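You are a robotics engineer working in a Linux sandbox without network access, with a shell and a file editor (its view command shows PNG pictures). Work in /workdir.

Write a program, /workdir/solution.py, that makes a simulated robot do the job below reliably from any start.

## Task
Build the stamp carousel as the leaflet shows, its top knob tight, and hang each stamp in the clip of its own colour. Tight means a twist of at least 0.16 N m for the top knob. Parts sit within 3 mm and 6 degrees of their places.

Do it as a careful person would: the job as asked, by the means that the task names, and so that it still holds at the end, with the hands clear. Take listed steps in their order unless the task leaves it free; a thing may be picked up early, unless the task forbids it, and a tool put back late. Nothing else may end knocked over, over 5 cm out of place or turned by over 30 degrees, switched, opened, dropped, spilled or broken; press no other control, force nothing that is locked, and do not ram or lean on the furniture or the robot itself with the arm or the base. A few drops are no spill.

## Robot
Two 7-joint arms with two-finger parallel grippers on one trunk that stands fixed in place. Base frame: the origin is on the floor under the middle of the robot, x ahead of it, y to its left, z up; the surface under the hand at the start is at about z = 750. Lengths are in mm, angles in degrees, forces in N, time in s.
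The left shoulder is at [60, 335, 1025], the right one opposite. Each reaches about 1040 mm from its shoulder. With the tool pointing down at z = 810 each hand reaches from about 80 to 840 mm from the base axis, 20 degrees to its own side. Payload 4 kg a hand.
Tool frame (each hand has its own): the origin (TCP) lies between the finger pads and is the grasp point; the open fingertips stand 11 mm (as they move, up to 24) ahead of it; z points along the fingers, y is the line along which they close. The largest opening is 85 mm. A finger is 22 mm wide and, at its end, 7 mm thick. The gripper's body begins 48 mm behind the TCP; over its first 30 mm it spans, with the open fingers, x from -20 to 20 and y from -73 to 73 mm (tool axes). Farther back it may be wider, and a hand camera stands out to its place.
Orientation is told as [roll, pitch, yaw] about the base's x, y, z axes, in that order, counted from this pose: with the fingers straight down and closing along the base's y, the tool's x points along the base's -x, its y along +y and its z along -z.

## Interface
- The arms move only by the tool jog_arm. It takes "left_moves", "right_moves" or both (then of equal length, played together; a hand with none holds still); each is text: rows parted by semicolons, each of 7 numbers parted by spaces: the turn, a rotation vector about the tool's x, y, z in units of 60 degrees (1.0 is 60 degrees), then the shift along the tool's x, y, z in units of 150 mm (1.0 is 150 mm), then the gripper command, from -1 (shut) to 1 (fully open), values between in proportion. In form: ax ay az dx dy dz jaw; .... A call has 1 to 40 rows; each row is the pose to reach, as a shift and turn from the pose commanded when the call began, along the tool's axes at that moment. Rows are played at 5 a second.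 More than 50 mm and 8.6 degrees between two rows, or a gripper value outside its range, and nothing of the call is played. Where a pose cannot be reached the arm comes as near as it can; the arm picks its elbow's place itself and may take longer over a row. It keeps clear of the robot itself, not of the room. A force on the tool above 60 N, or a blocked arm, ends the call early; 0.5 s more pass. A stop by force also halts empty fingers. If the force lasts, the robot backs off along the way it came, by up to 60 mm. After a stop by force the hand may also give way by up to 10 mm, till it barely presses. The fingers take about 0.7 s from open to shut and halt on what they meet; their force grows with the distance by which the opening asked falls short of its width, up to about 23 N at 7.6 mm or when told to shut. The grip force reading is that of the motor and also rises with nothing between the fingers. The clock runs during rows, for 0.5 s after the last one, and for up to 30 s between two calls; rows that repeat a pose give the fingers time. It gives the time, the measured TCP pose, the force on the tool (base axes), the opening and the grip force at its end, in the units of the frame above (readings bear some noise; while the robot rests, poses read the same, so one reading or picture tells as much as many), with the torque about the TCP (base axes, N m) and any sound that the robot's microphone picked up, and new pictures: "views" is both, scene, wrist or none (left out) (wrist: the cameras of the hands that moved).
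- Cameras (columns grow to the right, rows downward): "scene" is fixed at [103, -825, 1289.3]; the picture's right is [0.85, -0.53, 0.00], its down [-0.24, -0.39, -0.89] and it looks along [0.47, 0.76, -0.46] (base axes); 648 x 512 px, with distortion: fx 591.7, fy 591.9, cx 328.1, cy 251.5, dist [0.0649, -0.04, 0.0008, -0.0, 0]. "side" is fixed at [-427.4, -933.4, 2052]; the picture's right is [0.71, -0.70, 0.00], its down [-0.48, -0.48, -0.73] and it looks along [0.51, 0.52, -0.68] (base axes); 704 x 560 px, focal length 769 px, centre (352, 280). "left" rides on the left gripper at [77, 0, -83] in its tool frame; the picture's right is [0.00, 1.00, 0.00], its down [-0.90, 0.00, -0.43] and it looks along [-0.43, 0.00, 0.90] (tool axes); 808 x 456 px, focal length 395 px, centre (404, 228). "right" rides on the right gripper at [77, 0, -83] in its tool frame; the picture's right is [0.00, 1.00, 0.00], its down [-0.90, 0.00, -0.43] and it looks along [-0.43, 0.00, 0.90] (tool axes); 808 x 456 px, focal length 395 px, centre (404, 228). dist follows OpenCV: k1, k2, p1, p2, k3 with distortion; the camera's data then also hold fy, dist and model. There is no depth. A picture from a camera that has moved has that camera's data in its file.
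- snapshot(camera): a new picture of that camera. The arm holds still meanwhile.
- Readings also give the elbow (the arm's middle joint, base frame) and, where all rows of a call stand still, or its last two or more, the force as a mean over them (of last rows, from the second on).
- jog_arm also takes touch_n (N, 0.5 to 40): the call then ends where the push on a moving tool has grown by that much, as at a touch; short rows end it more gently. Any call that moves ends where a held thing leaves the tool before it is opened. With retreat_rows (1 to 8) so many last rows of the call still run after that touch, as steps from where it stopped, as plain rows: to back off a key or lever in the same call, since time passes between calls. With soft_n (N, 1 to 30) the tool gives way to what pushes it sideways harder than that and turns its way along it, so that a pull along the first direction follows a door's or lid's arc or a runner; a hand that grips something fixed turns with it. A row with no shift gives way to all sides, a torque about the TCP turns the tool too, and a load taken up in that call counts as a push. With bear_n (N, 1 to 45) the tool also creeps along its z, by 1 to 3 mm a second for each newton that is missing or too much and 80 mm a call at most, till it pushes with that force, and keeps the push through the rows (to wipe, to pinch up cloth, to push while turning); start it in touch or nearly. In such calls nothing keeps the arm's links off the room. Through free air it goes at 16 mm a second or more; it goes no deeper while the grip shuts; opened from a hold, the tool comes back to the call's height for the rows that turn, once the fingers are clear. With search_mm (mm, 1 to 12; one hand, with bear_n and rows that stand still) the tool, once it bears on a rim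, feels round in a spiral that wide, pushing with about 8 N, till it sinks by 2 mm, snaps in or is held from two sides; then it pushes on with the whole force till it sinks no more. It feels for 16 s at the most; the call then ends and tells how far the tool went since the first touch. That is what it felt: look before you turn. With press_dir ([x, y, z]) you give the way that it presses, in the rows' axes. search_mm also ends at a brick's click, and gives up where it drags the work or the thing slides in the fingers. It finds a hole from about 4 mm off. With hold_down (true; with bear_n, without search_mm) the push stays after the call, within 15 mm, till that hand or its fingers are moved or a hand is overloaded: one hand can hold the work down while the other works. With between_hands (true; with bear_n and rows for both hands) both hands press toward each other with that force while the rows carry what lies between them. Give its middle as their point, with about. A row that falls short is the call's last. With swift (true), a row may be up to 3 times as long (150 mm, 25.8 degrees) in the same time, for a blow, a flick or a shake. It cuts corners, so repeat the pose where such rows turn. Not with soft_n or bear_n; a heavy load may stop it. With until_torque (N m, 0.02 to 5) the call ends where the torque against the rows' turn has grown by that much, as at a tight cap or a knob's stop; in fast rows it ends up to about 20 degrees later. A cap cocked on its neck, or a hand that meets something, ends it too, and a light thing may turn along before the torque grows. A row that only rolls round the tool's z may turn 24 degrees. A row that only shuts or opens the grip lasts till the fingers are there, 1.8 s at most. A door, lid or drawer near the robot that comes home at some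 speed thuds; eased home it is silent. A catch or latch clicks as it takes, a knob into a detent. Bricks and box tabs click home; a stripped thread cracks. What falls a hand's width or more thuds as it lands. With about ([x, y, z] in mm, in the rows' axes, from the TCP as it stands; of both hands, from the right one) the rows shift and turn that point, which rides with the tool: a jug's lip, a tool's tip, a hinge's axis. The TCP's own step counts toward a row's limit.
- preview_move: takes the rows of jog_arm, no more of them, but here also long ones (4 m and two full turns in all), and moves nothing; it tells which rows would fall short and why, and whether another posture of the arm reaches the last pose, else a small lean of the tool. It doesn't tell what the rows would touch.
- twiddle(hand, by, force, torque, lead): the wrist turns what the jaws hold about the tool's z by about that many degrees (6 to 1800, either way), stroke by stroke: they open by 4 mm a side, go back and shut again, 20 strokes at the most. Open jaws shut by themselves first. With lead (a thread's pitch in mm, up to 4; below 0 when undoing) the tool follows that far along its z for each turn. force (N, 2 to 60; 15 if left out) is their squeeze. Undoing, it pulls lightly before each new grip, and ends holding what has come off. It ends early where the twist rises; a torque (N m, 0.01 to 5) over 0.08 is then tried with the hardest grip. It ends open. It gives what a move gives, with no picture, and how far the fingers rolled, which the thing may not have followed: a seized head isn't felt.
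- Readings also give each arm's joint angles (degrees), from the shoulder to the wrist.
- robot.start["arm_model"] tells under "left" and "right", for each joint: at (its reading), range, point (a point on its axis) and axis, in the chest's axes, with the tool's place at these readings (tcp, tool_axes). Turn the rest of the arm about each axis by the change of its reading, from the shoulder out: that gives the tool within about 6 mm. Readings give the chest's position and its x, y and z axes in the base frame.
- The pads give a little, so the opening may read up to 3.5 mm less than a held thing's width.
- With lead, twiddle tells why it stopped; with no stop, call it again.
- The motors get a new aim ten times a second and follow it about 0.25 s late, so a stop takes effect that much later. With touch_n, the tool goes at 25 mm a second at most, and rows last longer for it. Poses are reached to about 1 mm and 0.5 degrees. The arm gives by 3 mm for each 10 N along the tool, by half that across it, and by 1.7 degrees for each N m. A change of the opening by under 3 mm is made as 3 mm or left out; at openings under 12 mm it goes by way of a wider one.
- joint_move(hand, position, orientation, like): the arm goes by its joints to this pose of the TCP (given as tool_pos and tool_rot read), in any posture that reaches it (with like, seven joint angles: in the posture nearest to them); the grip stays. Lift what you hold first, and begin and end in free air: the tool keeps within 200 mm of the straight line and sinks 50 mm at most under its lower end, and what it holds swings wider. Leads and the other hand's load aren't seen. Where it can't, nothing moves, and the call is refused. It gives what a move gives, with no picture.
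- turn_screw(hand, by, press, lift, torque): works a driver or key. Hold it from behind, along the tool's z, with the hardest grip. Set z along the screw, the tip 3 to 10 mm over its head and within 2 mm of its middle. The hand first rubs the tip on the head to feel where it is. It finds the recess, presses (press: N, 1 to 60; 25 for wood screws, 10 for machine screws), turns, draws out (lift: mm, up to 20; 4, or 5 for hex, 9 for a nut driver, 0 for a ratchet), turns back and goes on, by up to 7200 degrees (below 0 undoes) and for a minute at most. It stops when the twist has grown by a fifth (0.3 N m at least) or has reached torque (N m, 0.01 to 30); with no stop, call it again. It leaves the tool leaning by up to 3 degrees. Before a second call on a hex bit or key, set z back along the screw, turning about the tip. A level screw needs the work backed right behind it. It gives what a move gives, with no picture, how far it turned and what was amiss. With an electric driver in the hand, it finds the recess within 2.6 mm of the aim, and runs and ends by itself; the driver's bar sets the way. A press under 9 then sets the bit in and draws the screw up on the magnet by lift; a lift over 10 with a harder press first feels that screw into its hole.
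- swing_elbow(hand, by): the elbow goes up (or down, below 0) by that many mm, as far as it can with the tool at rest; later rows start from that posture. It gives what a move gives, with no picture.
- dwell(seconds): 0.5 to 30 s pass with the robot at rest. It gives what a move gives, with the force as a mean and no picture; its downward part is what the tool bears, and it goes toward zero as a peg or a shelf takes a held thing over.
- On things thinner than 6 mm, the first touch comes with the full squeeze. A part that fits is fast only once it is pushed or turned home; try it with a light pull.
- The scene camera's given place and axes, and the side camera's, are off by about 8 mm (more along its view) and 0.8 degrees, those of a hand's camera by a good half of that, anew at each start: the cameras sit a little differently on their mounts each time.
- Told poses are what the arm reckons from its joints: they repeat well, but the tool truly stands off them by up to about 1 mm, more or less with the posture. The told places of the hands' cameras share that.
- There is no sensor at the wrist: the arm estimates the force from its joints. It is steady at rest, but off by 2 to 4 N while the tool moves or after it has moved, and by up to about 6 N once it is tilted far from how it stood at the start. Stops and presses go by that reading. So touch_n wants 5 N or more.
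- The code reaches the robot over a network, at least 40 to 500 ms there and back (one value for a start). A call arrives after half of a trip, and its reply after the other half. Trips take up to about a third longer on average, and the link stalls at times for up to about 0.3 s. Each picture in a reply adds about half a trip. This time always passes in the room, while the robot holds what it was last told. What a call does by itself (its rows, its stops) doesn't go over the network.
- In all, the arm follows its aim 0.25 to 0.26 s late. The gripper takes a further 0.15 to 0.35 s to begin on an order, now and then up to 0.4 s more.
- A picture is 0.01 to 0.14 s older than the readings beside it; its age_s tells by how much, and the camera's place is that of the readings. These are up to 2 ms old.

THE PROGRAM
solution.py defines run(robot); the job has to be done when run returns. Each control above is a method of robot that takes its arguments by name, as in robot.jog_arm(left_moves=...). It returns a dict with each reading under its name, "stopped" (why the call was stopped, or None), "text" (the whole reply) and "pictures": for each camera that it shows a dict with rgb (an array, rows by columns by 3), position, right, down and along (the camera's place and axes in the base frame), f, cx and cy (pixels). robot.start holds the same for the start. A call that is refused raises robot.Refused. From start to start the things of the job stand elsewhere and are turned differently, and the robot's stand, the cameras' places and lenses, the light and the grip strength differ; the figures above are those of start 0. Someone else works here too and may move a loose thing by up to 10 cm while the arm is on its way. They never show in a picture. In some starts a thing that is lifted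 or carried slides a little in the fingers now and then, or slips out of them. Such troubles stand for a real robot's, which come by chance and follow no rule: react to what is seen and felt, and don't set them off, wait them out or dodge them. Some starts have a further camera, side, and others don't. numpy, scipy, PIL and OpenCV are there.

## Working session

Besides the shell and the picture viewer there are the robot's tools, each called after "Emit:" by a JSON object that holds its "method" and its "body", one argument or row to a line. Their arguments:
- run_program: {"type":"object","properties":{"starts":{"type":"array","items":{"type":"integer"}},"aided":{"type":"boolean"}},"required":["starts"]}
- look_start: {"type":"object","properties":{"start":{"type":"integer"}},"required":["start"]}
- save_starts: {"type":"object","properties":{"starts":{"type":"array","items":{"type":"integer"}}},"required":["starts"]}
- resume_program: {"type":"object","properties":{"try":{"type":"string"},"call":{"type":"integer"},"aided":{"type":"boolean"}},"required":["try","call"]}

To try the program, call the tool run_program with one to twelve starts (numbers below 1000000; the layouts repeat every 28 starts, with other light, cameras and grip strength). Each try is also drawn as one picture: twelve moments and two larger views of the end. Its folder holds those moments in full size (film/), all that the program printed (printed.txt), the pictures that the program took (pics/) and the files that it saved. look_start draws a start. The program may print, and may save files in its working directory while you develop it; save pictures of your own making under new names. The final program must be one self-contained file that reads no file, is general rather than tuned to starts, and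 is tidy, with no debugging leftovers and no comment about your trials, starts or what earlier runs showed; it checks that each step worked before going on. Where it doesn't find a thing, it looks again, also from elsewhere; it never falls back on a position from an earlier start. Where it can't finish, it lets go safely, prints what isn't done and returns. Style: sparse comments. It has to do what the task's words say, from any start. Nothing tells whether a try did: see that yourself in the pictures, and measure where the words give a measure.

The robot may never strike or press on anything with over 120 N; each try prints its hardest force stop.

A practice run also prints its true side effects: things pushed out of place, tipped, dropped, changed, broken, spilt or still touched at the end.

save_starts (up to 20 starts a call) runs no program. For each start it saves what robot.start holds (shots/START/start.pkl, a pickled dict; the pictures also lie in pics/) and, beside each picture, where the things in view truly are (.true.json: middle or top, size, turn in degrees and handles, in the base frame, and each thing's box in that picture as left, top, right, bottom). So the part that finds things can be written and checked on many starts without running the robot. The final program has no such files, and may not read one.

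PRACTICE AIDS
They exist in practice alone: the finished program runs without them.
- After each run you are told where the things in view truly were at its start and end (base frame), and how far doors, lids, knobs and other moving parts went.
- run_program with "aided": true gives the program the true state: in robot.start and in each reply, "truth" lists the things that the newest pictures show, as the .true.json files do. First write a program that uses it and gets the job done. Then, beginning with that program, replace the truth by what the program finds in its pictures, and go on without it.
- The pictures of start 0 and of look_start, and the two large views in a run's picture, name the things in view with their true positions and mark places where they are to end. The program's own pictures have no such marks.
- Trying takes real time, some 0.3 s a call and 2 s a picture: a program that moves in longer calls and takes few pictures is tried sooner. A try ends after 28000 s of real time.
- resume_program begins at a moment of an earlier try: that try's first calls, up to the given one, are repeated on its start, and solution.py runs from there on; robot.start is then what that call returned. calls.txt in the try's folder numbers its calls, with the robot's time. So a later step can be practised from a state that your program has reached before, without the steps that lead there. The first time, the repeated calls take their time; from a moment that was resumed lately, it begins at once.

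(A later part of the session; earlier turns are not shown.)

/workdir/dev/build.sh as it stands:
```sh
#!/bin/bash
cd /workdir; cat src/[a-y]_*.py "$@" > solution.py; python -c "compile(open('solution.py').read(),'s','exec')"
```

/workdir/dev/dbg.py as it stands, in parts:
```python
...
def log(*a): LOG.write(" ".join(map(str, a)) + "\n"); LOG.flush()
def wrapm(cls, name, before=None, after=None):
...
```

```bash
cd /workdir; export OMP_NUM_THREADS=1 OPENBLAS_NUM_THREADS=1; (python dev/dry.py 0 3 7 10 11 13 > tmp/d1.txt 2>&1 &) ; python dev/dry.py 17 19 20 21 23 26 > tmp/d2.txt 2>&1; sleep 20; cat tmp/d1.txt tmp/d2.txt | cut -c1-520; ls runs | sed 's/.*_start//' | awk '{print $1%28}' | sort -n | uniq -c | tr '\n' ' '; ls runs | tr '\n' ' '
```

```text
0 21s calls 319 [591. -54.] [475.  -0.] [] | footf/r t0 c0, firss/r t0 c0, largw/l L5 t0 c0, blues/l t0 c0, red s/l t0 c0, yells/l t0 c0, secos/l t0 c2, grees/l L92 t-115 c0, grees/l L90 t45 c0, grees/l t0 c0, secos/l t0 c0, smalw/r t0 c0, knobk/r L180 t-125 c0, knobk/r L90 t58 c0, knobk/r t0 c0, orans/r t0 c0, purps/r t0 c0, teals/r t0 c1, pinks/r L92 t58 c0, pinks/r t0 c0
3 13s calls 293 [461.  21.] [461.  21.] [] | blues/l L87 t-90 c0, secos/l L91 t90 c0, firss/r t0 c0, largw/l L6 t0 c0, grees/l t0 c0, red s/l t0 c3, yells/l t0 c0, blues/l L90 t58 c0, blues/l t0 c0, secos/l L90 t45 c0, secos/l t0 c0, smalw/r t0 c0, knobk/r t0 c8, orans/r t0 c2, purps/r t0 c0, pinks/r t0 c2, teals/r L92 t58 c0, teals/r t0 c0
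7 13s calls 291 [567.  30.] [475.   0.] [] | grees/l L75 t-90 c0, footf/l t0 c0, firss/r t0 c1, largw/l t0 c0, blues/l L11 t0 c7, red s/l L14 t0 c0, yells/l L87 t-90 c2, yells/l L90 t-45 c0, yells/l t0 c0, grees/l L90 t-58 c0, grees/l t0 c0, secos/l t0 c0, smalw/r t0 c1, knobk/r t0 c0, pinks/r t0 c0, purps/r t0 c0, orans/r t0 c0, teals/r t0 c0
10 10s calls 241 [636. -82.] [460. -15.] [] | footf/r t0 c0, firss/l t0 c0, largw/l t0 c0, yells/r t0 c0, grees/l t0 c0, red s/l L17 t0 c10, blues/l L88 t58 c0, blues/l t0 c0, secos/r t0 c0, smalw/r L8 t0 c0, knobk/r t0 c0, purps/r t0 c3, orans/r t0 c0, teals/r t0 c0, pinks/r t0 c0
11 16s calls 314 [624. -41.] [475.  -0.] [] | grees/l L88 t-90 c0, grees/l L90 t-45 c0, footf/r t0 c0, firss/r t0 c0, largw/l L6 t0 c0, grees/l t0 c0, blues/l t0 c0, red s/l t0 c0, yells/l L88 t45 c1, yells/l t0 c0, secos/l L90 t58 c0, secos/l t0 c0, smalw/r t0 c0, knobk/r t0 c0, purps/r t0 c1, orans/r t0 c0, teals/r t0 c2, pinks/r L91 t90 c0, pinks/r L90 t58 c1, pinks/r t0 c0
   hunt red stamp
13 14s calls 292 [428.  20.] [428.  20.] [] | grees/r L88 t-90 c0, firss/r t0 c0, largw/l L6 t0 c0, blues/l t0 c0, yells/l t0 c0, DRAG red s/l L88 t99 c1, red s/l L88 t115 c3, red s/l L90 t-45 c0, red s/l t0 c0, grees/l L90 t-45 c1, grees/r t0 c0, secos/l t0 c0, smalw/r t0 c0, knobk/r t0 c5, pinks/l t0 c0, teals/r t0 c0, purps/r t0 c0, orans/r t0 c6
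17 14s calls 307 [ 496. -139.] [ 430. -120.] [] | teals/r L92 t-45 c0, footf/r t0 c0, firss/r t0 c0, largw/l t0 c0, red s/l t0 c0, yells/l t0 c0, blues/r L11 t0 c0, grees/l L93 t90 c0, grees/l L90 t58 c0, grees/r t0 c0, secos/l L90 t90 c0, secos/l L90 t58 c0, secos/l t0 c0, smalw/r t0 c0, knobk/r t0 c0, teals/r t0 c0, purps/r t0 c4, pinks/r t0 c5, orans/r t0 c3
19 10s calls 259 [490.  48.] [490.  48.] [] | red s/l L88 t45 c0, firss/l t0 c0, largw/l t0 c0, red s/l t0 c0, blues/l t0 c0, yells/l t0 c1, grees/l L87 t-125 c1, grees/l L90 t45 c0, grees/l t0 c0, secos/r t0 c0, smalw/r t0 c0, knobk/r t0 c0, orans/r t0 c4, pinks/l t0 c0, teals/r t0 c0, purps/r t0 c0
20 14s calls 345 [525.  -8.] [525.  -8.] [] | red s/l L93 t58 c0, firss/r t0 c4, largw/l t0 c0, red s/r t0 c0, grees/l t0 c1, blues/l t0 c0, yells/r L87 t58 c1, yells/l t0 c0, secos/l L90 t58 c0, secos/l t0 c0, smalw/r t0 c0, knobk/r t0 c0, pinks/r t0 c0, orans/r L91 t-115 c0, orans/r L90 t-58 c0, orans/r t0 c0, teals/r L92 t-115 c0, teals/r L90 t45 c0, teals/r t0 c0, purps/r L92 t45 c0, purps/r t0 c0
21 16s calls 281 [ 429. -123.] [ 429. -123.] [] | yells/r L88 t-45 c0, firss/l t0 c0, largw/l L5 t0 c1, yells/r t0 c0, grees/r t0 c0, red s/l t0 c6, blues/l L11 t0 c7, secos/r L90 t-90 c2, secos/r L90 t-45 c1, secos/r t0 c0, smalw/r t0 c0, knobk/r t-25 c0, knobk/r t0 c0, purps/r t0 c1, teals/r t0 c0, orans/r t0 c0, pinks/r t0 c4
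23 14s calls 284 [604.  44.] [430.  45.] [] | footf/l t0 c0, firss/l t0 c0, largw/l L6 t0 c0, red s/l t0 c0, blues/l t0 c0, grees/l t0 c0, yells/l L12 t0 c0, secos/r L90 t58 c0, secos/r t0 c0, smalw/r t0 c0, knobk/r L68 t-45 c0, knobk/r t0 c0, teals/r t0 c1, orans/r t0 c2, pinks/r t0 c2, purps/r L92 t90 c0, purps/r L90 t58 c1, purps/r t0 c0
26 14s calls 267 [546.  31.] [460.  30.] [] | footf/l t0 c0, firss/l t0 c0, largw/l t0 c0, red s/l t0 c3, grees/l t0 c3, yells/l t0 c0, blues/l L18 t25 c0, blues/l t0 c0, secos/l L90 t90 c0, secos/l L90 t58 c0, secos/l t0 c0, smalw/r t0 c0, knobk/r t0 c0, purps/r t0 c0, pinks/r t0 c0, orans/r t0 c0, teals/l t0 c0
      5 0       2 1       2 2       2 3       2 4       2 5       1 6       1 7       1 8       1 9       1 10       1 11       3 12       1 13       1 14       2 15       1 16       2 17       1 18      15 19       1 20       1 21       1 22       3 23       1 24       2 25       1 26       1 27 003_start0 004_start0 005_start0 006_start0 007_start10 007_start11 007_start13 007_start17 007_start19 007_start20 007_start21 007_start23 007_start26 007_start3 007_start5 007_start7 008_start19 009_start19 010_start19 011_start19 012_start19 013_start19 014_start19 015_start19 016_start19 017_start19 018_start19 019_start24 020_start19 021_start28 021_start31 021_start45 021_start51 022_start117 022_start29 022_start58 022_start88 023_start12 023_start6 023_start8 023_start9 024_start12 024_start19 025_start12 025_start19 026_start14 026_start15 026_start16 026_start18 027_start1 027_start15 027_start2 027_start22 027_start25 027_start27 027_start4 027_start51 028_start25 
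```

```bash
cd /workdir; cat >> dev/dbg.py <<'E'
def _sw(self, r, c, goal, posture):
    if abs(self.joints - posture).max() > 12 and r: log("    POSTURE", self.joints, posture)
wrapm(Arm, "swing", None, _sw)
wrapm(Arm, "steer", None, lambda s, r, c, goal, posture: log("    STEER", r, s.joints, posture))
E
dev/build.sh dev/dbg.py
export OMP_NUM_THREADS=1 OPENBLAS_NUM_THREADS=1; (for l in 0 13 21; do python dev/t_drop.py $l "knob,second,red,pink,small,large" 5 70 220; done > tmp/drop_a.txt 2>&1 &)
```

```text
(no output)
```

Emit:
{"method": "run_program", "body": {
  "starts": [35,38,39,41,48,49,52,54],
  "aided": true
}}

```text
start 35: the program ran to its end; ended at 1068 s after 453 calls; force stops 0; side effects: none; picture: runs/029_start35/film.png
truly, at the start (base frame, mm): carousel foot middle [566.0, 30.0, 834.0], turned -15.0 degrees; spindle sleeve middle [630.0, 166.0, 784.0], turned 97.0 degrees; large clip wheel middle [582.0, 354.0, 766.0], turned 38.0 degrees; red handled stamp middle [438.0, 136.0, 785.0], turned -57.0 degrees; yellow handled stamp middle [392.0, 403.0, 762.0], turned -171.0 degrees; green handled stamp middle [541.0, 108.0, 767.0], turned -160.0 degrees; blue handled stamp middle [375.0, 270.0, 784.0], turned 146.0 degrees; spindle sleeve middle [358.0, -165.0, 776.0], turned 118.0 degrees; small clip wheel middle [447.0, -326.0, 766.0], turned -150.0 degrees; pink handled stamp middle [456.0, -221.0, 783.0], turned 13.0 degrees; orange handled stamp middle [490.0, -167.0, 783.0], turned -68.0 degrees; teal handled stamp middle [573.0, -146.0, 783.0], turned -85.0 degrees; purple handled stamp middle [417.0, -159.0, 783.0], turned -64.0 degrees; top knob middle [636.0, -145.0, 772.0], turned 158.0 degrees; small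 stamp board middle [551.0, -232.0, 754.0], turned -76.0 degrees; large stamp board middle [536.0, 264.0, 754.0], turned -86.0 degrees
truly, at the end (base frame, mm): carousel foot middle [474.0, 2.0, 834.0], turned -23.0 degrees; spindle sleeve middle [475.0, 2.0, 794.0], turned 74.0 degrees; large clip wheel middle [475.0, 2.0, 828.0], turned -141.0 degrees; red handled stamp middle [425.0, -39.0, 814.0], turned -49.0 degrees; yellow handled stamp middle [515.0, -48.0, 814.0], turned 40.0 degrees; green handled stamp middle [524.0, 42.0, 814.0], turned 129.0 degrees; blue handled stamp middle [434.0, 51.0, 814.0], turned -143.0 degrees; spindle sleeve middle [475.0, 1.0, 863.0], turned -100.0 degrees; small clip wheel middle [474.0, 2.0, 897.0], turned -94.0 degrees; pink handled stamp middle [471.0, -39.0, 887.0], turned -5.0 degrees; orange handled stamp middle [514.0, -2.0, 887.0], turned -94.0 degrees; teal handled stamp middle [477.0, 42.0, 887.0], turned -3.0 degrees; purple handled stamp middle [434.0, 4.0, 887.0], turned -94.0 degrees; top knob middle [474.0, 2.0, 921.0], turned 141.0 degrees; large stamp board middle [536.0, 264.0, 754.0], turned -86.0 degrees; small stamp board middle [551.0, -232.0, 754.0], turned -76.0 degrees
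the way for the yellow stamp has changed
The carousel is built and all stamps hang.

start 38: the program ran to its end; ended at 1128 s after 459 calls; force stops 0; side effects: none; picture: runs/029_start38/film.png
truly, at the start (base frame, mm): carousel foot middle [637.0, -82.0, 834.0], turned -124.0 degrees; spindle sleeve middle [475.0, 94.0, 776.0], turned 148.0 degrees; large clip wheel middle [597.0, 292.0, 766.0], turned -103.0 degrees; red handled stamp middle [408.0, 318.0, 786.0], turned 149.0 degrees; yellow handled stamp middle [353.0, 119.0, 780.0], turned -124.0 degrees; green handled stamp middle [455.0, 197.0, 788.0], turned 65.0 degrees; blue handled stamp middle [605.0, 100.0, 762.0], turned -2.0 degrees; spindle sleeve middle [452.0, -242.0, 784.0], turned -174.0 degrees; small clip wheel middle [646.0, -347.0, 766.0], turned -99.0 degrees; pink handled stamp middle [558.0, -336.0, 783.0], turned 48.0 degrees; orange handled stamp middle [472.0, -382.0, 783.0], turned 122.0 degrees; teal handled stamp middle [423.0, -199.0, 783.0], turned 109.0 degrees; purple handled stamp middle [351.0, -325.0, 775.0], turned 175.0 degrees; top knob middle [611.0, -209.0, 772.0], turned -80.0 degrees; small stamp board middle [505.0, -301.0, 754.0], turned -90.0 degrees; large stamp board middle [562.0, 242.0, 754.0], turned -85.0 degrees
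truly, at the end (base frame, mm): carousel foot middle [461.0, -16.0, 834.0], turned -121.0 degrees; spindle sleeve middle [462.0, -17.0, 794.0], turned 28.0 degrees; large clip wheel middle [461.0, -16.0, 828.0], turned -134.0 degrees; red handled stamp middle [417.0, -62.0, 814.0], turned -44.0 degrees; yellow handled stamp middle [507.0, -61.0, 814.0], turned 49.0 degrees; green handled stamp middle [506.0, 30.0, 814.0], turned 136.0 degrees; blue handled stamp middle [415.0, 29.0, 814.0], turned -136.0 degrees; spindle sleeve middle [461.0, -16.0, 863.0], turned -158.0 degrees; small clip wheel middle [461.0, -16.0, 897.0], turned -88.0 degrees; pink handled stamp middle [462.0, -56.0, 887.0], turned -89.0 degrees; orange handled stamp middle [500.0, -14.0, 887.0], turned 91.0 degrees; teal handled stamp middle [460.0, 24.0, 887.0], turned 0.0 degrees; purple handled stamp middle [420.0, -17.0, 887.0], turned -85.0 degrees; top knob middle [461.0, -16.0, 921.0], turned 47.0 degrees; small stamp board middle [505.0, -301.0, 754.0], turned -90.0 degrees; large stamp board middle [562.0, 242.0, 754.0], turned -85.0 degrees
the small wheel is no longer where it was
the purple stamp slipped out of the fingers
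The carousel is built and all stamps hang.

start 39: the program ran to its end; ended at 1160 s after 543 calls; force stops 0; side effects: none; picture: runs/029_start39/film.png
truly, at the start (base frame, mm): carousel foot middle [624.0, -40.0, 834.0], turned 92.0 degrees; spindle sleeve middle [634.0, 64.0, 758.0], turned 173.0 degrees; large clip wheel middle [614.0, 321.0, 766.0], turned 8.0 degrees; red handled stamp middle [462.0, 298.0, 788.0], turned 91.0 degrees; yellow handled stamp middle [364.0, 153.0, 762.0], turned -60.0 degrees; green handled stamp middle [551.0, 60.0, 762.0], turned -154.0 degrees; blue handled stamp middle [455.0, 233.0, 788.0], turned -47.0 degrees; spindle sleeve middle [442.0, -331.0, 784.0], turned 49.0 degrees; small clip wheel middle [590.0, -346.0, 766.0], turned 155.0 degrees; pink handled stamp middle [489.0, -176.0, 762.0], turned 66.0 degrees; orange handled stamp middle [417.0, -433.0, 783.0], turned -84.0 degrees; teal handled stamp middle [354.0, -363.0, 783.0], turned 115.0 degrees; purple handled stamp middle [374.0, -192.0, 775.0], turned -133.0 degrees; top knob middle [659.0, -204.0, 764.0], turned -5.0 degrees; large stamp board middle [555.0, 214.0, 754.0], turned -97.0 degrees; small stamp board middle [487.0, -330.0, 754.0], turned -88.0 degrees
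truly, at the end (base frame, mm): carousel foot middle [475.0, 0.0, 834.0], turned 92.0 degrees; spindle sleeve middle [476.0, 0.0, 863.0], turned 14.0 degrees; large clip wheel middle [475.0, 0.0, 828.0], turned -112.0 degrees; red handled stamp middle [451.0, -59.0, 814.0], turned -21.0 degrees; yellow handled stamp middle [535.0, -24.0, 815.0], turned 67.0 degrees; green handled stamp middle [499.0, 59.0, 814.0], turned 156.0 degrees; blue handled stamp middle [416.0, 24.0, 814.0], turned -113.0 degrees; spindle sleeve middle [475.0, 0.0, 794.0], turned 178.0 degrees; small clip wheel middle [476.0, 0.0, 897.0], turned -68.0 degrees; pink handled stamp middle [491.0, -38.0, 887.0], turned 112.0 degrees; orange handled stamp middle [513.0, 15.0, 887.0], turned -69.0 degrees; teal handled stamp middle [461.0, 37.0, 887.0], turned -159.0 degrees; purple handled stamp middle [439.0, -15.0, 887.0], turned 22.0 degrees; top knob middle [475.0, 0.0, 921.0], turned 76.0 degrees; small stamp board middle [487.0, -330.0, 754.0], turned -88.0 degrees; large stamp board middle [556.0, 214.0, 754.0], turned -97.0 degrees
The carousel is built and all stamps hang.

start 41: the program ran to its end; ended at 1083 s after 490 calls; force stops 0; side effects: none; picture: runs/029_start41/film.png
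truly, at the start (base frame, mm): carousel foot middle [429.0, 19.0, 834.0], turned -164.0 degrees; spindle sleeve middle [439.0, 164.0, 784.0], turned 96.0 degrees; large clip wheel middle [516.0, 362.0, 766.0], turned -6.0 degrees; red handled stamp middle [282.0, 416.0, 762.0], turned -8.0 degrees; yellow handled stamp middle [370.0, 204.0, 788.0], turned -90.0 degrees; green handled stamp middle [356.0, 108.0, 762.0], turned -163.0 degrees; blue handled stamp middle [517.0, 146.0, 780.0], turned 179.0 degrees; spindle sleeve middle [506.0, -147.0, 776.0], turned 120.0 degrees; small clip wheel middle [541.0, -318.0, 766.0], turned 93.0 degrees; pink handled stamp middle [330.0, -161.0, 783.0], turned 134.0 degrees; orange handled stamp middle [301.0, -282.0, 783.0], turned 90.0 degrees; teal handled stamp middle [441.0, -257.0, 783.0], turned 47.0 degrees; purple handled stamp middle [433.0, -349.0, 783.0], turned 130.0 degrees; top knob middle [307.0, -216.0, 772.0], turned -64.0 degrees; large stamp board middle [384.0, 261.0, 754.0], turned -88.0 degrees; small stamp board middle [424.0, -260.0, 754.0], turned -91.0 degrees
truly, at the end (base frame, mm): carousel foot middle [429.0, 19.0, 834.0], turned -164.0 degrees; spindle sleeve middle [429.0, 20.0, 794.0], turned -72.0 degrees; large clip wheel middle [429.0, 20.0, 828.0], turned 162.0 degrees; red handled stamp middle [368.0, 39.0, 814.0], turned -109.0 degrees; yellow handled stamp middle [409.0, -41.0, 814.0], turned -16.0 degrees; green handled stamp middle [490.0, -1.0, 814.0], turned 72.0 degrees; blue handled stamp middle [449.0, 80.0, 814.0], turned 166.0 degrees; spindle sleeve middle [429.0, 19.0, 863.0], turned -116.0 degrees; small clip wheel middle [429.0, 19.0, 897.0], turned -152.0 degrees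; pink handled stamp middle [394.0, 1.0, 887.0], turned 116.0 degrees; orange handled stamp middle [447.0, -16.0, 887.0], turned 121.0 degrees; teal handled stamp middle [464.0, 38.0, 887.0], turned 27.0 degrees; purple handled stamp middle [410.0, 55.0, 887.0], turned -152.0 degrees; top knob middle [429.0, 19.0, 921.0], turned 159.0 degrees; large stamp board middle [384.0, 261.0, 754.0], turned -88.0 degrees; small stamp board middle [424.0, -260.0, 754.0], turned -91.0 degrees
the first sleeve slipped out of the fingers
The carousel is built and all stamps hang.

start 48: the program ran to its end; ended at 1196 s after 580 calls; force stops 0; side effects: none; picture: runs/029_start48/film.png
truly, at the start (base frame, mm): carousel foot middle [526.0, -8.0, 834.0], turned 154.0 degrees; spindle sleeve middle [433.0, 133.0, 758.0], turned -13.0 degrees; large clip wheel middle [571.0, 317.0, 766.0], turned -107.0 degrees; red handled stamp middle [484.0, 121.0, 764.0], turned 122.0 degrees; yellow handled stamp middle [284.0, 159.0, 762.0], turned 125.0 degrees; green handled stamp middle [376.0, 282.0, 788.0], turned -54.0 degrees; blue handled stamp middle [482.0, 213.0, 788.0], turned -98.0 degrees; spindle sleeve middle [337.0, -387.0, 776.0], turned -170.0 degrees; small clip wheel middle [585.0, -260.0, 766.0], turned -13.0 degrees; pink handled stamp middle [443.0, -156.0, 783.0], turned -134.0 degrees; orange handled stamp middle [310.0, -285.0, 762.0], turned -7.0 degrees; teal handled stamp middle [330.0, -184.0, 762.0], turned -96.0 degrees; purple handled stamp middle [362.0, -378.0, 762.0], turned -19.0 degrees; top knob middle [438.0, -312.0, 772.0], turned -94.0 degrees; small stamp board middle [501.0, -262.0, 754.0], turned -101.0 degrees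; large stamp board middle [455.0, 271.0, 754.0], turned -103.0 degrees
truly, at the end (base frame, mm): carousel foot middle [525.0, -8.0, 834.0], turned 150.0 degrees; spindle sleeve middle [525.0, -8.0, 863.0], turned -25.0 degrees; large clip wheel middle [525.0, -8.0, 828.0], turned 179.0 degrees; red handled stamp middle [461.0, -7.0, 814.0], turned -93.0 degrees; yellow handled stamp middle [524.0, -72.0, 814.0], turned -1.0 degrees; green handled stamp middle [589.0, -9.0, 814.0], turned 87.0 degrees; blue handled stamp middle [526.0, 56.0, 814.0], turned 176.0 degrees; spindle sleeve middle [525.0, -8.0, 794.0], turned 161.0 degrees; small clip wheel middle [525.0, -8.0, 897.0], turned -136.0 degrees; pink handled stamp middle [496.0, -36.0, 887.0], turned 137.0 degrees; orange handled stamp middle [553.0, -37.0, 887.0], turned 134.0 degrees; teal handled stamp middle [553.0, 20.0, 887.0], turned -45.0 degrees; purple handled stamp middle [496.0, 21.0, 887.0], turned -136.0 degrees; top knob middle [525.0, -8.0, 921.0], turned 134.0 degrees; large stamp board middle [455.0, 271.0, 754.0], turned -103.0 degrees; small stamp board middle [501.0, -262.0, 754.0], turned -101.0 degrees
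the yellow stamp is no longer where it was
the second sleeve is no longer where it was
The carousel is built and all stamps hang.

start 49: the program ran to its end; ended at 1545 s after 580 calls; force stops 0; side effects: none; picture: runs/029_start49/film.png
truly, at the start (base frame, mm): carousel foot middle [430.0, -124.0, 834.0], turned -47.0 degrees; spindle sleeve middle [553.0, 43.0, 776.0], turned -7.0 degrees; large clip wheel middle [450.0, 284.0, 765.0], turned -26.0 degrees; red handled stamp middle [270.0, 206.0, 788.0], turned 112.0 degrees; yellow handled stamp middle [474.0, 9.0, 762.0], turned -160.0 degrees; green handled stamp middle [264.0, 113.0, 788.0], turned 135.0 degrees; blue handled stamp middle [295.0, 294.0, 784.0], turned 121.0 degrees; spindle sleeve middle [376.0, -491.0, 758.0], turned -178.0 degrees; small clip wheel middle [525.0, -396.0, 766.0], turned 30.0 degrees; pink handled stamp middle [331.0, -261.0, 783.0], turned -61.0 degrees; orange handled stamp middle [526.0, -247.0, 783.0], turned -175.0 degrees; teal handled stamp middle [429.0, -297.0, 783.0], turned 97.0 degrees; purple handled stamp middle [395.0, -349.0, 783.0], turned 124.0 degrees; top knob middle [261.0, -242.0, 764.0], turned 38.0 degrees; small stamp board middle [417.0, -349.0, 754.0], turned -88.0 degrees; large stamp board middle [392.0, 166.0, 754.0], turned -91.0 degrees
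truly, at the end (base frame, mm): carousel foot middle [430.0, -126.0, 834.0], turned -48.0 degrees; spindle sleeve middle [430.0, -126.0, 794.0], turned -17.0 degrees; large clip wheel middle [430.0, -126.0, 828.0], turned -148.0 degrees; red handled stamp middle [376.0, -160.0, 814.0], turned -58.0 degrees; yellow handled stamp middle [464.0, -181.0, 814.0], turned 31.0 degrees; green handled stamp middle [485.0, -92.0, 814.0], turned 122.0 degrees; blue handled stamp middle [396.0, -72.0, 814.0], turned -148.0 degrees; spindle sleeve middle [430.0, -126.0, 863.0], turned -66.0 degrees; small clip wheel middle [430.0, -126.0, 897.0], turned -106.0 degrees; pink handled stamp middle [419.0, -165.0, 887.0], turned -107.0 degrees; orange handled stamp middle [469.0, -138.0, 887.0], turned -110.0 degrees; teal handled stamp middle [442.0, -88.0, 887.0], turned 163.0 degrees; purple handled stamp middle [392.0, -115.0, 887.0], turned -106.0 degrees; top knob middle [430.0, -126.0, 921.0], turned 111.0 degrees; small stamp board middle [417.0, -349.0, 754.0], turned -88.0 degrees; large stamp board middle [392.0, 166.0, 754.0], turned -91.0 degrees
the second sleeve slipped out of the fingers
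the second sleeve is no longer where it was
the second sleeve is no longer where it was
the second sleeve slipped out of the fingers
the second sleeve slipped out of the fingers
the second sleeve is no longer where it was
The carousel is built and all stamps hang.

start 52: the program ran to its end; ended at 1046 s after 432 calls; force stops 0; side effects: none; picture: runs/029_start52/film.png
truly, at the start (base frame, mm): carousel foot middle [672.0, -53.0, 834.0], turned -99.0 degrees; spindle sleeve middle [483.0, 137.0, 784.0], turned 68.0 degrees; large clip wheel middle [666.0, 226.0, 766.0], turned 61.0 degrees; red handled stamp middle [390.0, 245.0, 762.0], turned 95.0 degrees; yellow handled stamp middle [540.0, 264.0, 788.0], turned -16.0 degrees; green handled stamp middle [415.0, 173.0, 785.0], turned -29.0 degrees; blue handled stamp middle [479.0, 35.0, 762.0], turned 19.0 degrees; spindle sleeve middle [482.0, -356.0, 784.0], turned 56.0 degrees; small clip wheel middle [678.0, -413.0, 766.0], turned -118.0 degrees; pink handled stamp middle [407.0, -243.0, 775.0], turned -174.0 degrees; orange handled stamp middle [533.0, -418.0, 783.0], turned 146.0 degrees; teal handled stamp middle [501.0, -469.0, 783.0], turned 156.0 degrees; purple handled stamp middle [688.0, -264.0, 783.0], turned -18.0 degrees; top knob middle [528.0, -303.0, 772.0], turned -42.0 degrees; large stamp board middle [567.0, 180.0, 754.0], turned -101.0 degrees; small stamp board middle [555.0, -365.0, 754.0], turned -90.0 degrees
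truly, at the end (base frame, mm): carousel foot middle [475.0, -1.0, 834.0], turned -102.0 degrees; spindle sleeve middle [475.0, -1.0, 863.0], turned -98.0 degrees; large clip wheel middle [475.0, -1.0, 828.0], turned 18.0 degrees; red handled stamp middle [536.0, 19.0, 814.0], turned 109.0 degrees; yellow handled stamp middle [456.0, 60.0, 814.0], turned -159.0 degrees; green handled stamp middle [414.0, -21.0, 814.0], turned -73.0 degrees; blue handled stamp middle [495.0, -62.0, 814.0], turned 17.0 degrees; spindle sleeve middle [475.0, -2.0, 794.0], turned -155.0 degrees; small clip wheel middle [475.0, -1.0, 897.0], turned 62.0 degrees; pink handled stamp middle [494.0, 35.0, 887.0], turned 62.0 degrees; orange handled stamp middle [440.0, 18.0, 887.0], turned -117.0 degrees; teal handled stamp middle [456.0, -36.0, 887.0], turned -29.0 degrees; purple handled stamp middle [511.0, -20.0, 887.0], turned -118.0 degrees; top knob middle [475.0, -1.0, 921.0], turned -15.0 degrees; small stamp board middle [555.0, -365.0, 754.0], turned -90.0 degrees
The carousel is built and all stamps hang.

start 54: the program ran to its end; ended at 1358 s after 498 calls; force stops 0; side effects: none; picture: runs/029_start54/film.png
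truly, at the start (base frame, mm): carousel foot middle [546.0, 31.0, 834.0], turned -25.0 degrees; spindle sleeve middle [435.0, 203.0, 784.0], turned -72.0 degrees; large clip wheel middle [609.0, 316.0, 765.0], turned 167.0 degrees; red handled stamp middle [333.0, 389.0, 788.0], turned -139.0 degrees; yellow handled stamp middle [413.0, 437.0, 780.0], turned 33.0 degrees; green handled stamp middle [334.0, 267.0, 788.0], turned 20.0 degrees; blue handled stamp middle [303.0, 195.0, 786.0], turned -18.0 degrees; spindle sleeve middle [363.0, -149.0, 758.0], turned 88.0 degrees; small clip wheel middle [554.0, -243.0, 766.0], turned -91.0 degrees; pink handled stamp middle [439.0, -305.0, 783.0], turned 165.0 degrees; orange handled stamp middle [477.0, -93.0, 775.0], turned 100.0 degrees; teal handled stamp middle [348.0, -38.0, 775.0], turned 11.0 degrees; purple handled stamp middle [434.0, -219.0, 783.0], turned -18.0 degrees; top knob middle [443.0, -152.0, 772.0], turned 46.0 degrees; large stamp board middle [453.0, 282.0, 754.0], turned -92.0 degrees; small stamp board middle [530.0, -228.0, 754.0], turned -90.0 degrees
truly, at the end (base frame, mm): carousel foot middle [460.0, 46.0, 834.0], turned -25.0 degrees; spindle sleeve middle [460.0, 46.0, 794.0], turned 159.0 degrees; large clip wheel middle [460.0, 46.0, 828.0], turned 28.0 degrees; red handled stamp middle [517.0, 75.0, 814.0], turned 118.0 degrees; yellow handled stamp middle [431.0, 102.0, 814.0], turned -154.0 degrees; green handled stamp middle [403.0, 16.0, 814.0], turned -65.0 degrees; blue handled stamp middle [490.0, -11.0, 814.0], turned 29.0 degrees; spindle sleeve middle [460.0, 46.0, 863.0], turned -113.0 degrees; small clip wheel middle [460.0, 46.0, 897.0], turned 72.0 degrees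; pink handled stamp middle [473.0, 85.0, 887.0], turned -19.0 degrees; orange handled stamp middle [422.0, 58.0, 887.0], turned 160.0 degrees; teal handled stamp middle [449.0, 8.0, 887.0], turned 73.0 degrees; purple handled stamp middle [498.0, 34.0, 887.0], turned -109.0 degrees; top knob middle [460.0, 46.0, 921.0], turned 134.0 degrees; large stamp board middle [453.0, 282.0, 754.0], turned -92.0 degrees; small stamp board middle [530.0, -228.0, 754.0], turned -90.0 degrees
the second sleeve is no longer where it was
the second sleeve is no longer where it was
the second sleeve slipped out of the fingers
the second sleeve is no longer where it was
the second sleeve slipped out of the fingers
the second sleeve is no longer where it was
the pink stamp slipped out of the fingers
The carousel is built and all stamps hang.
```

```bash
cd /workdir; cat tmp/drop_a.txt | grep -c OK; grep -v " OK " tmp/drop_a.txt | cut -c1-250; grep -h "POSTURE\|STEER\|REFUSED" runs/029*/log.txt | cut -c1-200; for s in 49 54; do echo ---- $s; grep -v "^#\|foot True\|seated\|approach\|== hang" runs/029_start$s/log.txt | awk '/second sleeve/{f=1} /small wheel right/{f=0} f' | cut -c1-230 | sed -n '8,90p'; done
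```

```text
86
13 knob r131 a186 axis-144 L68 z14 FAIL False 22s knob/r L68 t58, knob/r t0, knob/r t0, knob/r t0, knob/r t0, knob/r t0, knob/r t0, knob/r t0, knob/r t0 | {'the right hand found no way there'}
13 small  r173 a301 axis165 L180 z8 FAIL False 63s DRAG smal/r L180 t-180, DRAG smal/r L180 t180, DRAG smal/r L180 t-180, DRAG smal/r L180 t180, DRAG smal/r L180 t-180, DRAG smal/r L180 t180, DRAG smal/r L180 t-180, DRAG smal/r L180 t180, DRAG smal/r
13 small  r129 a65 axis-142 L180 z8 FAIL False 32s DRAG smal/l L180 t180, DRAG smal/l L180 t-155, DRAG smal/l L180 t-180, DRAG smal/l L180 t-180, DRAG smal/l L180 t-180, DRAG smal/l L180 t-180, DRAG smal/l L180 t180, DRAG smal/l L180 t-180, DRAG smal
21 small  r200 a340 axis-93 L180 z8 FAIL False 15s  | {'there is no way to take the small wheel'}
REFUSED joint_move it found no way there; nothing moved [ 39.5  28.3  -1.1 126.   80.3  36.8  43.1] [  44.7   38.4   -1.5  100.6   47.4   69.2 -138.8]
REFUSED joint_move it found no way there; nothing moved [ 39.5  28.3  -1.1 126.   80.3  36.8  43.1] [  44.4   34.2   -2.1   98.5   45.9   73.8 -134.1]
REFUSED joint_move it found no way there; nothing moved [ 37.5  22.   -3.6 123.5  69.8  40.   56.5] [  44.7   38.4   -1.5  100.6   47.4   69.2 -138.8]
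REFUSED joint_move it found no way there; nothing moved [ -5.6  31.  -33.7  95.8  19.4  58.9 120.7] [  44.7   38.4   -1.5  100.6   47.4   69.2 -138.8]
REFUSED joint_move it found no way there; nothing moved [ -6.2  29.  -34.7  93.3  18.   63.2 121.8] [  44.7   38.4   -1.5  100.6   47.4   69.2 -138.8]
REFUSED joint_move it found no way there; nothing moved [ -5.5  31.1 -33.8  95.8  19.6  58.9 120.4] [  44.4   34.2   -2.1   98.5   45.9   73.8 -134.1]
REFUSED joint_move it found no way there; nothing moved [ 65.4  27.9  -7.  130.7  60.7  51.8  26.9] [  35.    38.5   -1.6  100.8   47.7   69.1 -139.2]
REFUSED joint_move it found no way there; nothing moved [ 65.4  27.9  -7.  130.7  60.7  51.8  26.9] [  34.6   34.2   -2.1   98.6   46.2   73.7 -134.4]
REFUSED joint_move it found no way there; nothing moved [ 63.6  21.1  -8.8 128.1  54.6  56.9  36.6] [  35.    38.5   -1.6  100.8   47.7   69.1 -139.2]
REFUSED joint_move it found no way there; nothing moved [  9.1  16.7 -30.8 116.6  10.9  49.3 104.6] [  35.    38.5   -1.6  100.8   47.7   69.1 -139.2]
REFUSED joint_move it found no way there; nothing moved [  7.6  13.6 -31.9 113.6   8.6  55.  106.9] [  35.    38.5   -1.6  100.8   47.7   69.1 -139.2]
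REFUSED joint_move it found no way there; nothing moved [  9.2  16.8 -31.  116.7  11.2  49.3 104.1] [  34.6   34.2   -2.1   98.6   46.2   73.7 -134.4]
REFUSED joint_move it found no way there; nothing moved [ -0.8  25.4   3.2 124.9 -67.6  33.3 -57.3] [-14.6  47.7   0.6  96.8 -52.4  77.4 147.1]
REFUSED joint_move it found no way there; nothing moved [ -0.8  25.4   3.2 124.9 -67.6  33.3 -57.3] [-14.5  43.    0.7  95.8 -51.6  80.9 142.7]
REFUSED joint_move it found no way there; nothing moved [  2.1  19.6   6.5 122.2 -57.8  38.  -69.6] [-14.6  47.7   0.6  96.8 -52.4  77.4 147.1]
REFUSED joint_move it found no way there; nothing moved [  40.    27.4   33.3  100.7  -17.6   57.  -120.1] [-14.6  47.7   0.6  96.8 -52.4  77.4 147.1]
REFUSED joint_move it found no way there; nothing moved [  40.6   25.8   33.9   99.   -16.4   60.  -121.2] [-14.6  47.7   0.6  96.8 -52.4  77.4 147.1]
REFUSED joint_move it found no way there; nothing moved [  39.9   27.4   33.2  100.7  -17.6   57.  -120.1] [-14.5  43.    0.7  95.8 -51.6  80.9 142.7]
REFUSED joint_move it found no way there; nothing moved [-48.9  33.7   4.2 122.7 -44.2  62.8 -20.9] [-31.4  39.6   1.3 100.5 -46.8  68.9 140.4]
REFUSED joint_move it found no way there; nothing moved [-48.9  33.7   4.2 122.7 -44.2  62.8 -20.9] [-31.1  35.3   1.8  98.5 -45.3  73.4 135.8]
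REFUSED joint_move it found no way there; nothing moved [-48.2  27.7   5.1 120.9 -41.7  68.6 -26.5] [-31.4  39.6   1.3 100.5 -46.8  68.9 140.4]
REFUSED joint_move it found no way there; nothing moved [  0.8   9.9  17.7 123.9  -4.3  46.6 -89. ] [-31.4  39.6   1.3 100.5 -46.8  68.9 140.4]
REFUSED joint_move it found no way there; nothing moved [  1.3   7.1  17.8 120.8  -3.   52.4 -90.4] [-31.4  39.6   1.3 100.5 -46.8  68.9 140.4]
REFUSED joint_move it found no way there; nothing moved [  0.7  10.1  17.7 123.8  -4.5  46.7 -88.8] [-31.1  35.3   1.8  98.5 -45.3  73.4 135.8]
REFUSED joint_move it found no way there; nothing moved [-46.1  42.    0.3  99.4 -33.4  73.7 150.4] [-50.1  33.1   1.8 113.5 -45.1  65.1 -32.6]
REFUSED joint_move it found no way there; nothing moved [  45.    60.7    2.    46.4   12.2  100.  -153.2] [ 48.2  37.3   0.1 121.4  96.7  51.8  25.8]
REFUSED joint_move it found no way there; nothing moved [  45.    60.7    2.    46.4   12.2  100.  -153.2] [ 48.   31.2  -0.2 120.   90.8  51.5  35.4]
REFUSED joint_move it found no way there; nothing moved [  45.2   58.5    2.5   42.9   12.2  105.5 -151.7] [ 48.2  37.3   0.1 121.4  96.7  51.8  25.8]
REFUSED joint_move it found no way there; nothing moved [  34.5   36.6   -3.8   79.5    2.6   63.8 -147.5] [ 48.2  37.3   0.1 121.4  96.7  51.8  25.8]
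REFUSED joint_move it found no way there; nothing moved [  33.6   35.5   -5.5   77.2    3.6   67.4 -148.3] [ 48.2  37.3   0.1 121.4  96.7  51.8  25.8]
REFUSED joint_move it found no way there; nothing moved [  33.7   36.8   -5.2   79.3    3.6   64.  -148.3] [ 48.   31.2  -0.2 120.   90.8  51.5  35.4]
REFUSED joint_move it found no way there; nothing moved [  14.9   24.   -20.3  127.6   71.5   36.3 -123.6] [ 32.7  58.8   0.1  65.   32.  104.2  31.8]
REFUSED joint_move it found no way there; nothing moved [  14.9   24.   -20.3  127.6   71.5   36.3 -123.6] [ 32.7  55.4   0.2  63.7  32.6 108.1  34.5]
REFUSED joint_move it found no way there; nothing moved [  11.4   18.2  -23.8  124.2   59.4   39.7 -109.7] [ 32.7  58.8   0.1  65.   32.  104.2  31.8]
REFUSED joint_move it found no way there; nothing moved [-18.3  30.  -43.9 102.3  24.1  57.8 -63.8] [ 32.7  58.8   0.1  65.   32.  104.2  31.8]
REFUSED joint_move it found no way there; nothing moved [-19.1  27.9 -44.8 100.2  22.2  61.1 -62.1] [ 32.7  58.8   0.1  65.   32.  104.2  31.8]
REFUSED joint_move it found no way there; nothing moved [-17.8  29.6 -43.2 102.6  23.7  57.3 -63.6] [ 32.7  55.4   0.2  63.7  32.6 108.1  34.5]
---- 49
    hold yellow stamp True 0.67 [-0.   0.   0.1] [ 0.8  0.7 -1. ] label 20.00
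== pick first sleeve left lean 0 tilt 0 cam -137  [554.5  43.4 775.1]
    moved [-0.7 -0.1  0.4 -0.  -0.  -0.1]
    hold first sleeve True 0.70 [ 0.8 -0.   0. ] [ 0.4 -0.4 -2.6] label 0.00
    hold first sleeve True 0.81 [0. 0. 0.] [-0.   0.   4.1] label 0.00
== slip_on cpu 31 wall 305
== pick large wheel left lean 6 tilt 0 cam 4  [451.2 284.7 764. ]
    moved [-0.4 -0.5 -0.4  0.2  0.  -0.1]
    hold large wheel True 0.77 [-0.3  0.2 -0.4] [ 0.   0.2 -0.1] label 0.00
    hold large wheel True 0.76 [ 0.1 -0.1 -0.2] [-0.  -0.5 -0. ] label 0.00
    hold large wheel True 0.77 [ 0.1 -0.  -0.1] [-0.1 -0.1 -0. ] label 0.00
== slip_on cpu 33 wall 382
== pick green stamp right lean 0 tilt 0 cam 45  [265.2 113.3 786.2]
    moved [-0.3 -0.6 -0.1 -0.   0.  -0. ]
    hold green stamp True 0.67 [-0.4  0.  -0.1] [-0.   0.3 -0.4] label 20.00
    hold green stamp True 0.69 [ 0.1  0.  -0.1] [ 0.1 -0.2 -0.5] label 20.00
    hold green stamp True 0.71 [ 0.1 -0.  -0. ] [-0.1 -0.1 -0.4] label 20.00
== pick red stamp left lean 0 tilt 0 cam -158  [271.1 206.3 786.2]
    moved [ 0.2 -0.1 -0.6 -0.  -0.  -0.2]
    hold red stamp True 0.76 [0.4 0.  0. ] [ 0.3  0.3 -0.2] label 20.00
    hold red stamp True 0.74 [-0.1 -0.  -0. ] [ 0.  -0.  -0.1] label 20.00
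    hold red stamp True 0.75 [ 0.2 -0.   0. ] [-0.1 -0.2 -0. ] label 20.00
== pick yellow stamp right lean 0 tilt 0 cam 169  [340.3  14.6 779.8]
    moved [-0.1 -0.1 -1.1 -0.1 -0.2  0.1]
    hold yellow stamp True 0.75 [ 0.8 -0.   0. ] [-0.1 -0.4 -0.1] label 20.00
    hold yellow stamp True 0.75 [-0.1  0.1  0. ] [ 0.   0.1 -0.1] label 20.00
    hold yellow stamp True 0.75 [ 0.2 -0.1  0. ] [-0.1 -0.2  0. ] label 20.00
== pick blue stamp left lean 11 tilt 0 cam -150  [296.3 295.  782.5]
    moved [-0.1 -0.7 -0.4 -0.4  0.1  0. ]
    hold blue stamp True 0.77 [ 0.4 -0.   0. ] [ 0.1 -0.1  0.3] label 20.00
    hold blue stamp True 0.77 [0.1 0.  0. ] [ 0.1 -0.1 -0.2] label 20.00
    hold blue stamp True 0.77 [-0.   0.1  0. ] [0.1 0.  0. ] label 20.00
== inspect cpu 45 wall 695
== find_carousel cpu 45 wall 695
== make_room cpu 46 wall 726
== pick second sleeve right lean 90 tilt -90 cam 93  [ 378.1 -490.7  757.6]
    moved [-0.9  0.  -0.1 -0.  -0.1 -0.2]
    hold second sleeve True 0.72 [-0.   0.  -1.1] [-8.7  1.2 -0. ] label 0.00
== put_down cpu 48 wall 757
    hold second sleeve True 0.51 [-0.   0.1  0.2] [ 1.2 -0.   0. ] label 0.00
== make_room cpu 48 wall 782
== pick second sleeve right lean 90 tilt -45 cam 84  [ 415.2 -435.7  766.4]
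    moved [ 0.6 -0.  -1.5 -1.4  0.1 -0.3]
    hold second sleeve True 0.83 [ 1.   0.  -1.4] [-5.4 -0.7 -5.3] label 0.00
== put_down cpu 49 wall 805
REFUSED joint_move it found no way there; nothing moved [-46.1  42.    0.3  99.4 -33.4  73.7 150.4] [-50.1  33.1   1.8 113.5 -45.1  65.1 -32.6]
    hold second sleeve True 0.85 [ 0.  -0.1 -0. ] [ 2.5 -0.2  2.5] label 0.00
== pick second sleeve right lean 0 tilt 0 cam 82  [ 414.8 -435.1  784. ]
    moved [ 0.2  1.3 -0.  -0.   0.  -0.4]
== hunt cpu 50 wall 858
    found second sleeve [ 449.  -438.3  766.9] lean 90 yaw 26 0.63 label 0.00 [(251, [447.0, -440.0, 766.0], 90)]
== make_room cpu 51 wall 888
== pick second sleeve right lean 90 tilt 58 cam -6  [ 449.  -438.3  766.9]
    doubted ['second sleeve']
!! pick: the second sleeve is no longer where it was
== hunt cpu 52 wall 898
    found second sleeve [ 410.  -389.   766.9] lean 90 yaw -22 0.64 label 0.00 [(264, [408.0, -393.0, 766.0], 90)]
== make_room cpu 54 wall 927
== pick second sleeve right lean 90 tilt 45 cam -8  [ 410.  -389.   766.9]
    doubted ['second sleeve']
!! pick: the second sleeve is no longer where it was
== hunt cpu 54 wall 939
    found second sleeve [ 409.6 -390.1  766.9] lean 90 yaw 171 0.70 label 0.00 [(277, [408.0, -393.0, 766.0], 90)]
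== make_room cpu 56 wall 978
== pick second sleeve right lean 90 tilt 45 cam -9  [ 409.6 -390.1  766.9]
    moved [ 0.3 -2.7 -1.5 -0.2 -0.6  0.2]
!! make_room: the second sleeve slipped out of the fingers
== hunt cpu 57 wall 1000
    found second sleeve [ 446.1 -395.2  766.9] lean 90 yaw 160 0.67 label 0.00 [(296, [445.0, -398.0, 766.0], 90)]
== make_room cpu 58 wall 1027
== pick second sleeve right lean 90 tilt -58 cam 170  [ 446.1 -395.2  766.9]
    moved [-0.8 -2.8 -0.3  0.1 -0.1  4.2]
    hold second sleeve True 0.84 [-0.  -0.   1.3] [-3.1 -0.6 -1.9] label 0.00
== put_down cpu 59 wall 1057
!! swing: the second sleeve slipped out of the fingers
== hunt cpu 59 wall 1079
    found second sleeve [ 338.7 -385.   765.9] lean 90 yaw -2 0.67 label 0.00 [(317, [337.0, -387.0, 766.0], 90)]
== make_room cpu 61 wall 1121
== pick second sleeve right lean 90 tilt -115 cam -1  [ 338.7 -385.   765.9]
    doubted ['second sleeve']
!! pick: the second sleeve is no longer where it was
== hunt cpu 63 wall 1136
    found second sleeve [ 338.8 -384.1  766.9] lean 90 yaw -21 0.71 label 0.00 [(330, [337.0, -387.0, 766.0], 90)]
---- 54
    moved [ 0.2  0.1  0.5 -0.  -0.   2.1]
    hold first sleeve True 0.81 [ 0.3 -0.  -0. ] [ 0.1 -0.3 -0.8] label 0.00
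    hold first sleeve True 0.83 [0.2 0.  0. ] [ 0. -0. -3.] label 0.00
    hold first sleeve True 0.81 [0. 0. 0.] [-0.  0.  5.] label 0.00
== slip_on cpu 33 wall 289
== pick large wheel left lean 5 tilt 0 cam 2  [608.9 316.  763.2]
    moved [-0.1 -0.3 -0.1  0.2 -0.1 -0. ]
    hold large wheel True 0.74 [-0.4  0.  -0.1] [-0.4 -0.1  0. ] label 0.00
    hold large wheel True 0.78 [ 0.1 -0.  -0.1] [-0.  -0.1  0. ] label 0.00
    hold large wheel True 0.78 [ 0. -0. -0.] [-0.  0.  0.] label 0.00
== slip_on cpu 35 wall 350
== pick red stamp left lean 0 tilt 0 cam 132  [333.  390.2 786.2]
    moved [ 0.3 -0.7 -0.7  0.1  0.1  0.1]
    hold red stamp True 0.69 [0. 0. 0.] [ 0.  -0.3  0. ] label 20.00
    hold red stamp True 0.67 [-0.2 -0.  -0.1] [ 0.   0.3 -0.4] label 20.00
    hold red stamp True 0.68 [ 0.  0. -0.] [-0.   0.1  0.1] label 20.00
== pick green stamp left lean 0 tilt 0 cam 110  [334.2 268.  786.5]
    moved [ 0.1 -0.8 -1.3 -0.   0.1 -0. ]
    hold green stamp True 0.71 [ 0.2 -0.   0. ] [ 0.1 -0.2  0.1] label 19.45
    hold green stamp True 0.69 [-0.7 -0.1 -0.1] [-0.1  0.7  5. ] label 20.00
    hold green stamp True 0.70 [ 0.2  0.  -0. ] [ 0.1 -0.4  0.2] label 20.00
== pick yellow stamp left lean 0 tilt 0 cam 123  [413.7 437.4 778.2]
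    moved [-0.1 -0.7 -0.8 -0.  -0.1  0. ]
    hold yellow stamp True 0.72 [0. 0. 0.] [-0.3 -0.2  0.3] label 20.00
    hold yellow stamp True 0.76 [-0.4 -0.  -0. ] [-0.   0.3  3. ] label 20.00
    hold yellow stamp True 0.76 [ 0.  0. -0.] [ 0. -0. -0.] label 20.00
== make_room cpu 43 wall 519
== pick blue stamp left lean 18 tilt 25 cam 177  [303.1 195.6 784.8]
    moved [ 0.4 -0.3 -0.6 -0.4 -0.1 -0.1]
    hold blue stamp True 0.70 [-0.8 -0.1  1.3] [-0.9  0.3  1.9] label 1.05
== put_down cpu 46 wall 545
    hold blue stamp True 0.67 [-0.2  0.  -0.1] [-0.  -0.7 -1. ] label 1.05
== pick blue stamp left lean 0 tilt 0 cam -80  [491.8 210.2 785.5]
    moved [ 0.1  0.6 -0.3 -0.   0.1 -0. ]
    hold blue stamp True 0.69 [-0.7 -0.   0. ] [ 0.2 -0.  -0.3] label 16.95
    hold blue stamp True 0.72 [-0.1  0.   0. ] [-0.1  0.1  0.2] label 20.00
    hold blue stamp True 0.72 [-0. -0.  0.] [-0.  0. -0.] label 20.00
== inspect cpu 49 wall 653
== find_carousel cpu 49 wall 653
== make_room cpu 50 wall 692
== pick second sleeve left lean 90 tilt 58 cam 178  [ 363.1 -149.   758. ]
    doubted ['second sleeve']
!! pick: the second sleeve is no longer where it was
== hunt cpu 51 wall 701
    found second sleeve [ 363.6 -143.1  760.6] lean 90 yaw 6 0.69 label 0.00 [(203, [363.0, -149.0, 758.0], 90)]
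== make_room cpu 52 wall 732
== pick second sleeve left lean 90 tilt 58 cam 178  [ 363.6 -143.1  760.6]
    doubted ['second sleeve']
!! pick: the second sleeve is no longer where it was
== hunt cpu 53 wall 745
    found second sleeve [ 363.2 -142.9  760.6] lean 90 yaw 158 0.71 label 0.00 [(213, [363.0, -149.0, 758.0], 90)]
== make_room cpu 54 wall 774
== pick second sleeve left lean 90 tilt -58 cam -1  [ 363.2 -142.9  760.6]
    moved [-0.1  0.7  0.2 -0.  -0.2 -0.4]
!! make_room: the second sleeve slipped out of the fingers
== hunt cpu 55 wall 802
    found second sleeve [ 356.6 -182.   757.9] lean 90 yaw 111 0.79 label 0.00 [(233, [357.0, -182.0, 758.0], 90)]
== make_room cpu 57 wall 833
== pick second sleeve left lean 90 tilt -90 cam 129  [ 356.6 -182.   757.9]
    doubted ['second sleeve']
!! pick: the second sleeve is no longer where it was
== hunt cpu 59 wall 854
    found second sleeve [ 331.8 -135.5  758.9] lean 90 yaw -39 0.74 label 0.00 [(247, [332.0, -136.0, 758.0], 90)]
== make_room cpu 60 wall 881
== pick second sleeve left lean 90 tilt 90 cam 128  [ 331.8 -135.5  758.9]
    moved [-0.4  0.8 -1.1  0.4  0.3 -0.1]
    hold second sleeve True 0.78 [-0.   0.  -0.2] [-5.6  0.4  0.1] label 0.00
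== put_down cpu 67 wall 915
!! swing: the second sleeve slipped out of the fingers
== hunt cpu 67 wall 928
    found second sleeve [284.5 -71.5 757.9] lean 90 yaw -180 0.72 label 0.00 [(269, [285.0, -71.0, 758.0], 90)]
== make_room cpu 69 wall 960
== pick second sleeve left lean 90 tilt -90 cam 175  [284.5 -71.5 757.9]
    doubted ['second sleeve']
!! pick: the second sleeve is no longer where it was
== hunt cpu 71 wall 978
    found second sleeve [285.  -65.8 760.5] lean 90 yaw 43 0.70 label 0.00 [(283, [285.0, -71.0, 758.0], 90)]
== make_room cpu 73 wall 1009
== pick second sleeve left lean 90 tilt -58 cam -4  [285.  -65.8 760.5]
    moved [-0.1  1.2  0.2 -0.  -0.2 -0.7]
    hold second sleeve True 0.78 [ 0.7 -0.1  2.6] [-2.  -1.9 -1.4] label 0.00
== put_down cpu 73 wall 1037
    hold second sleeve True 0.78 [-0.2  0.   0.5] [-0.3 -1.5 -0.4] label 0.00
```

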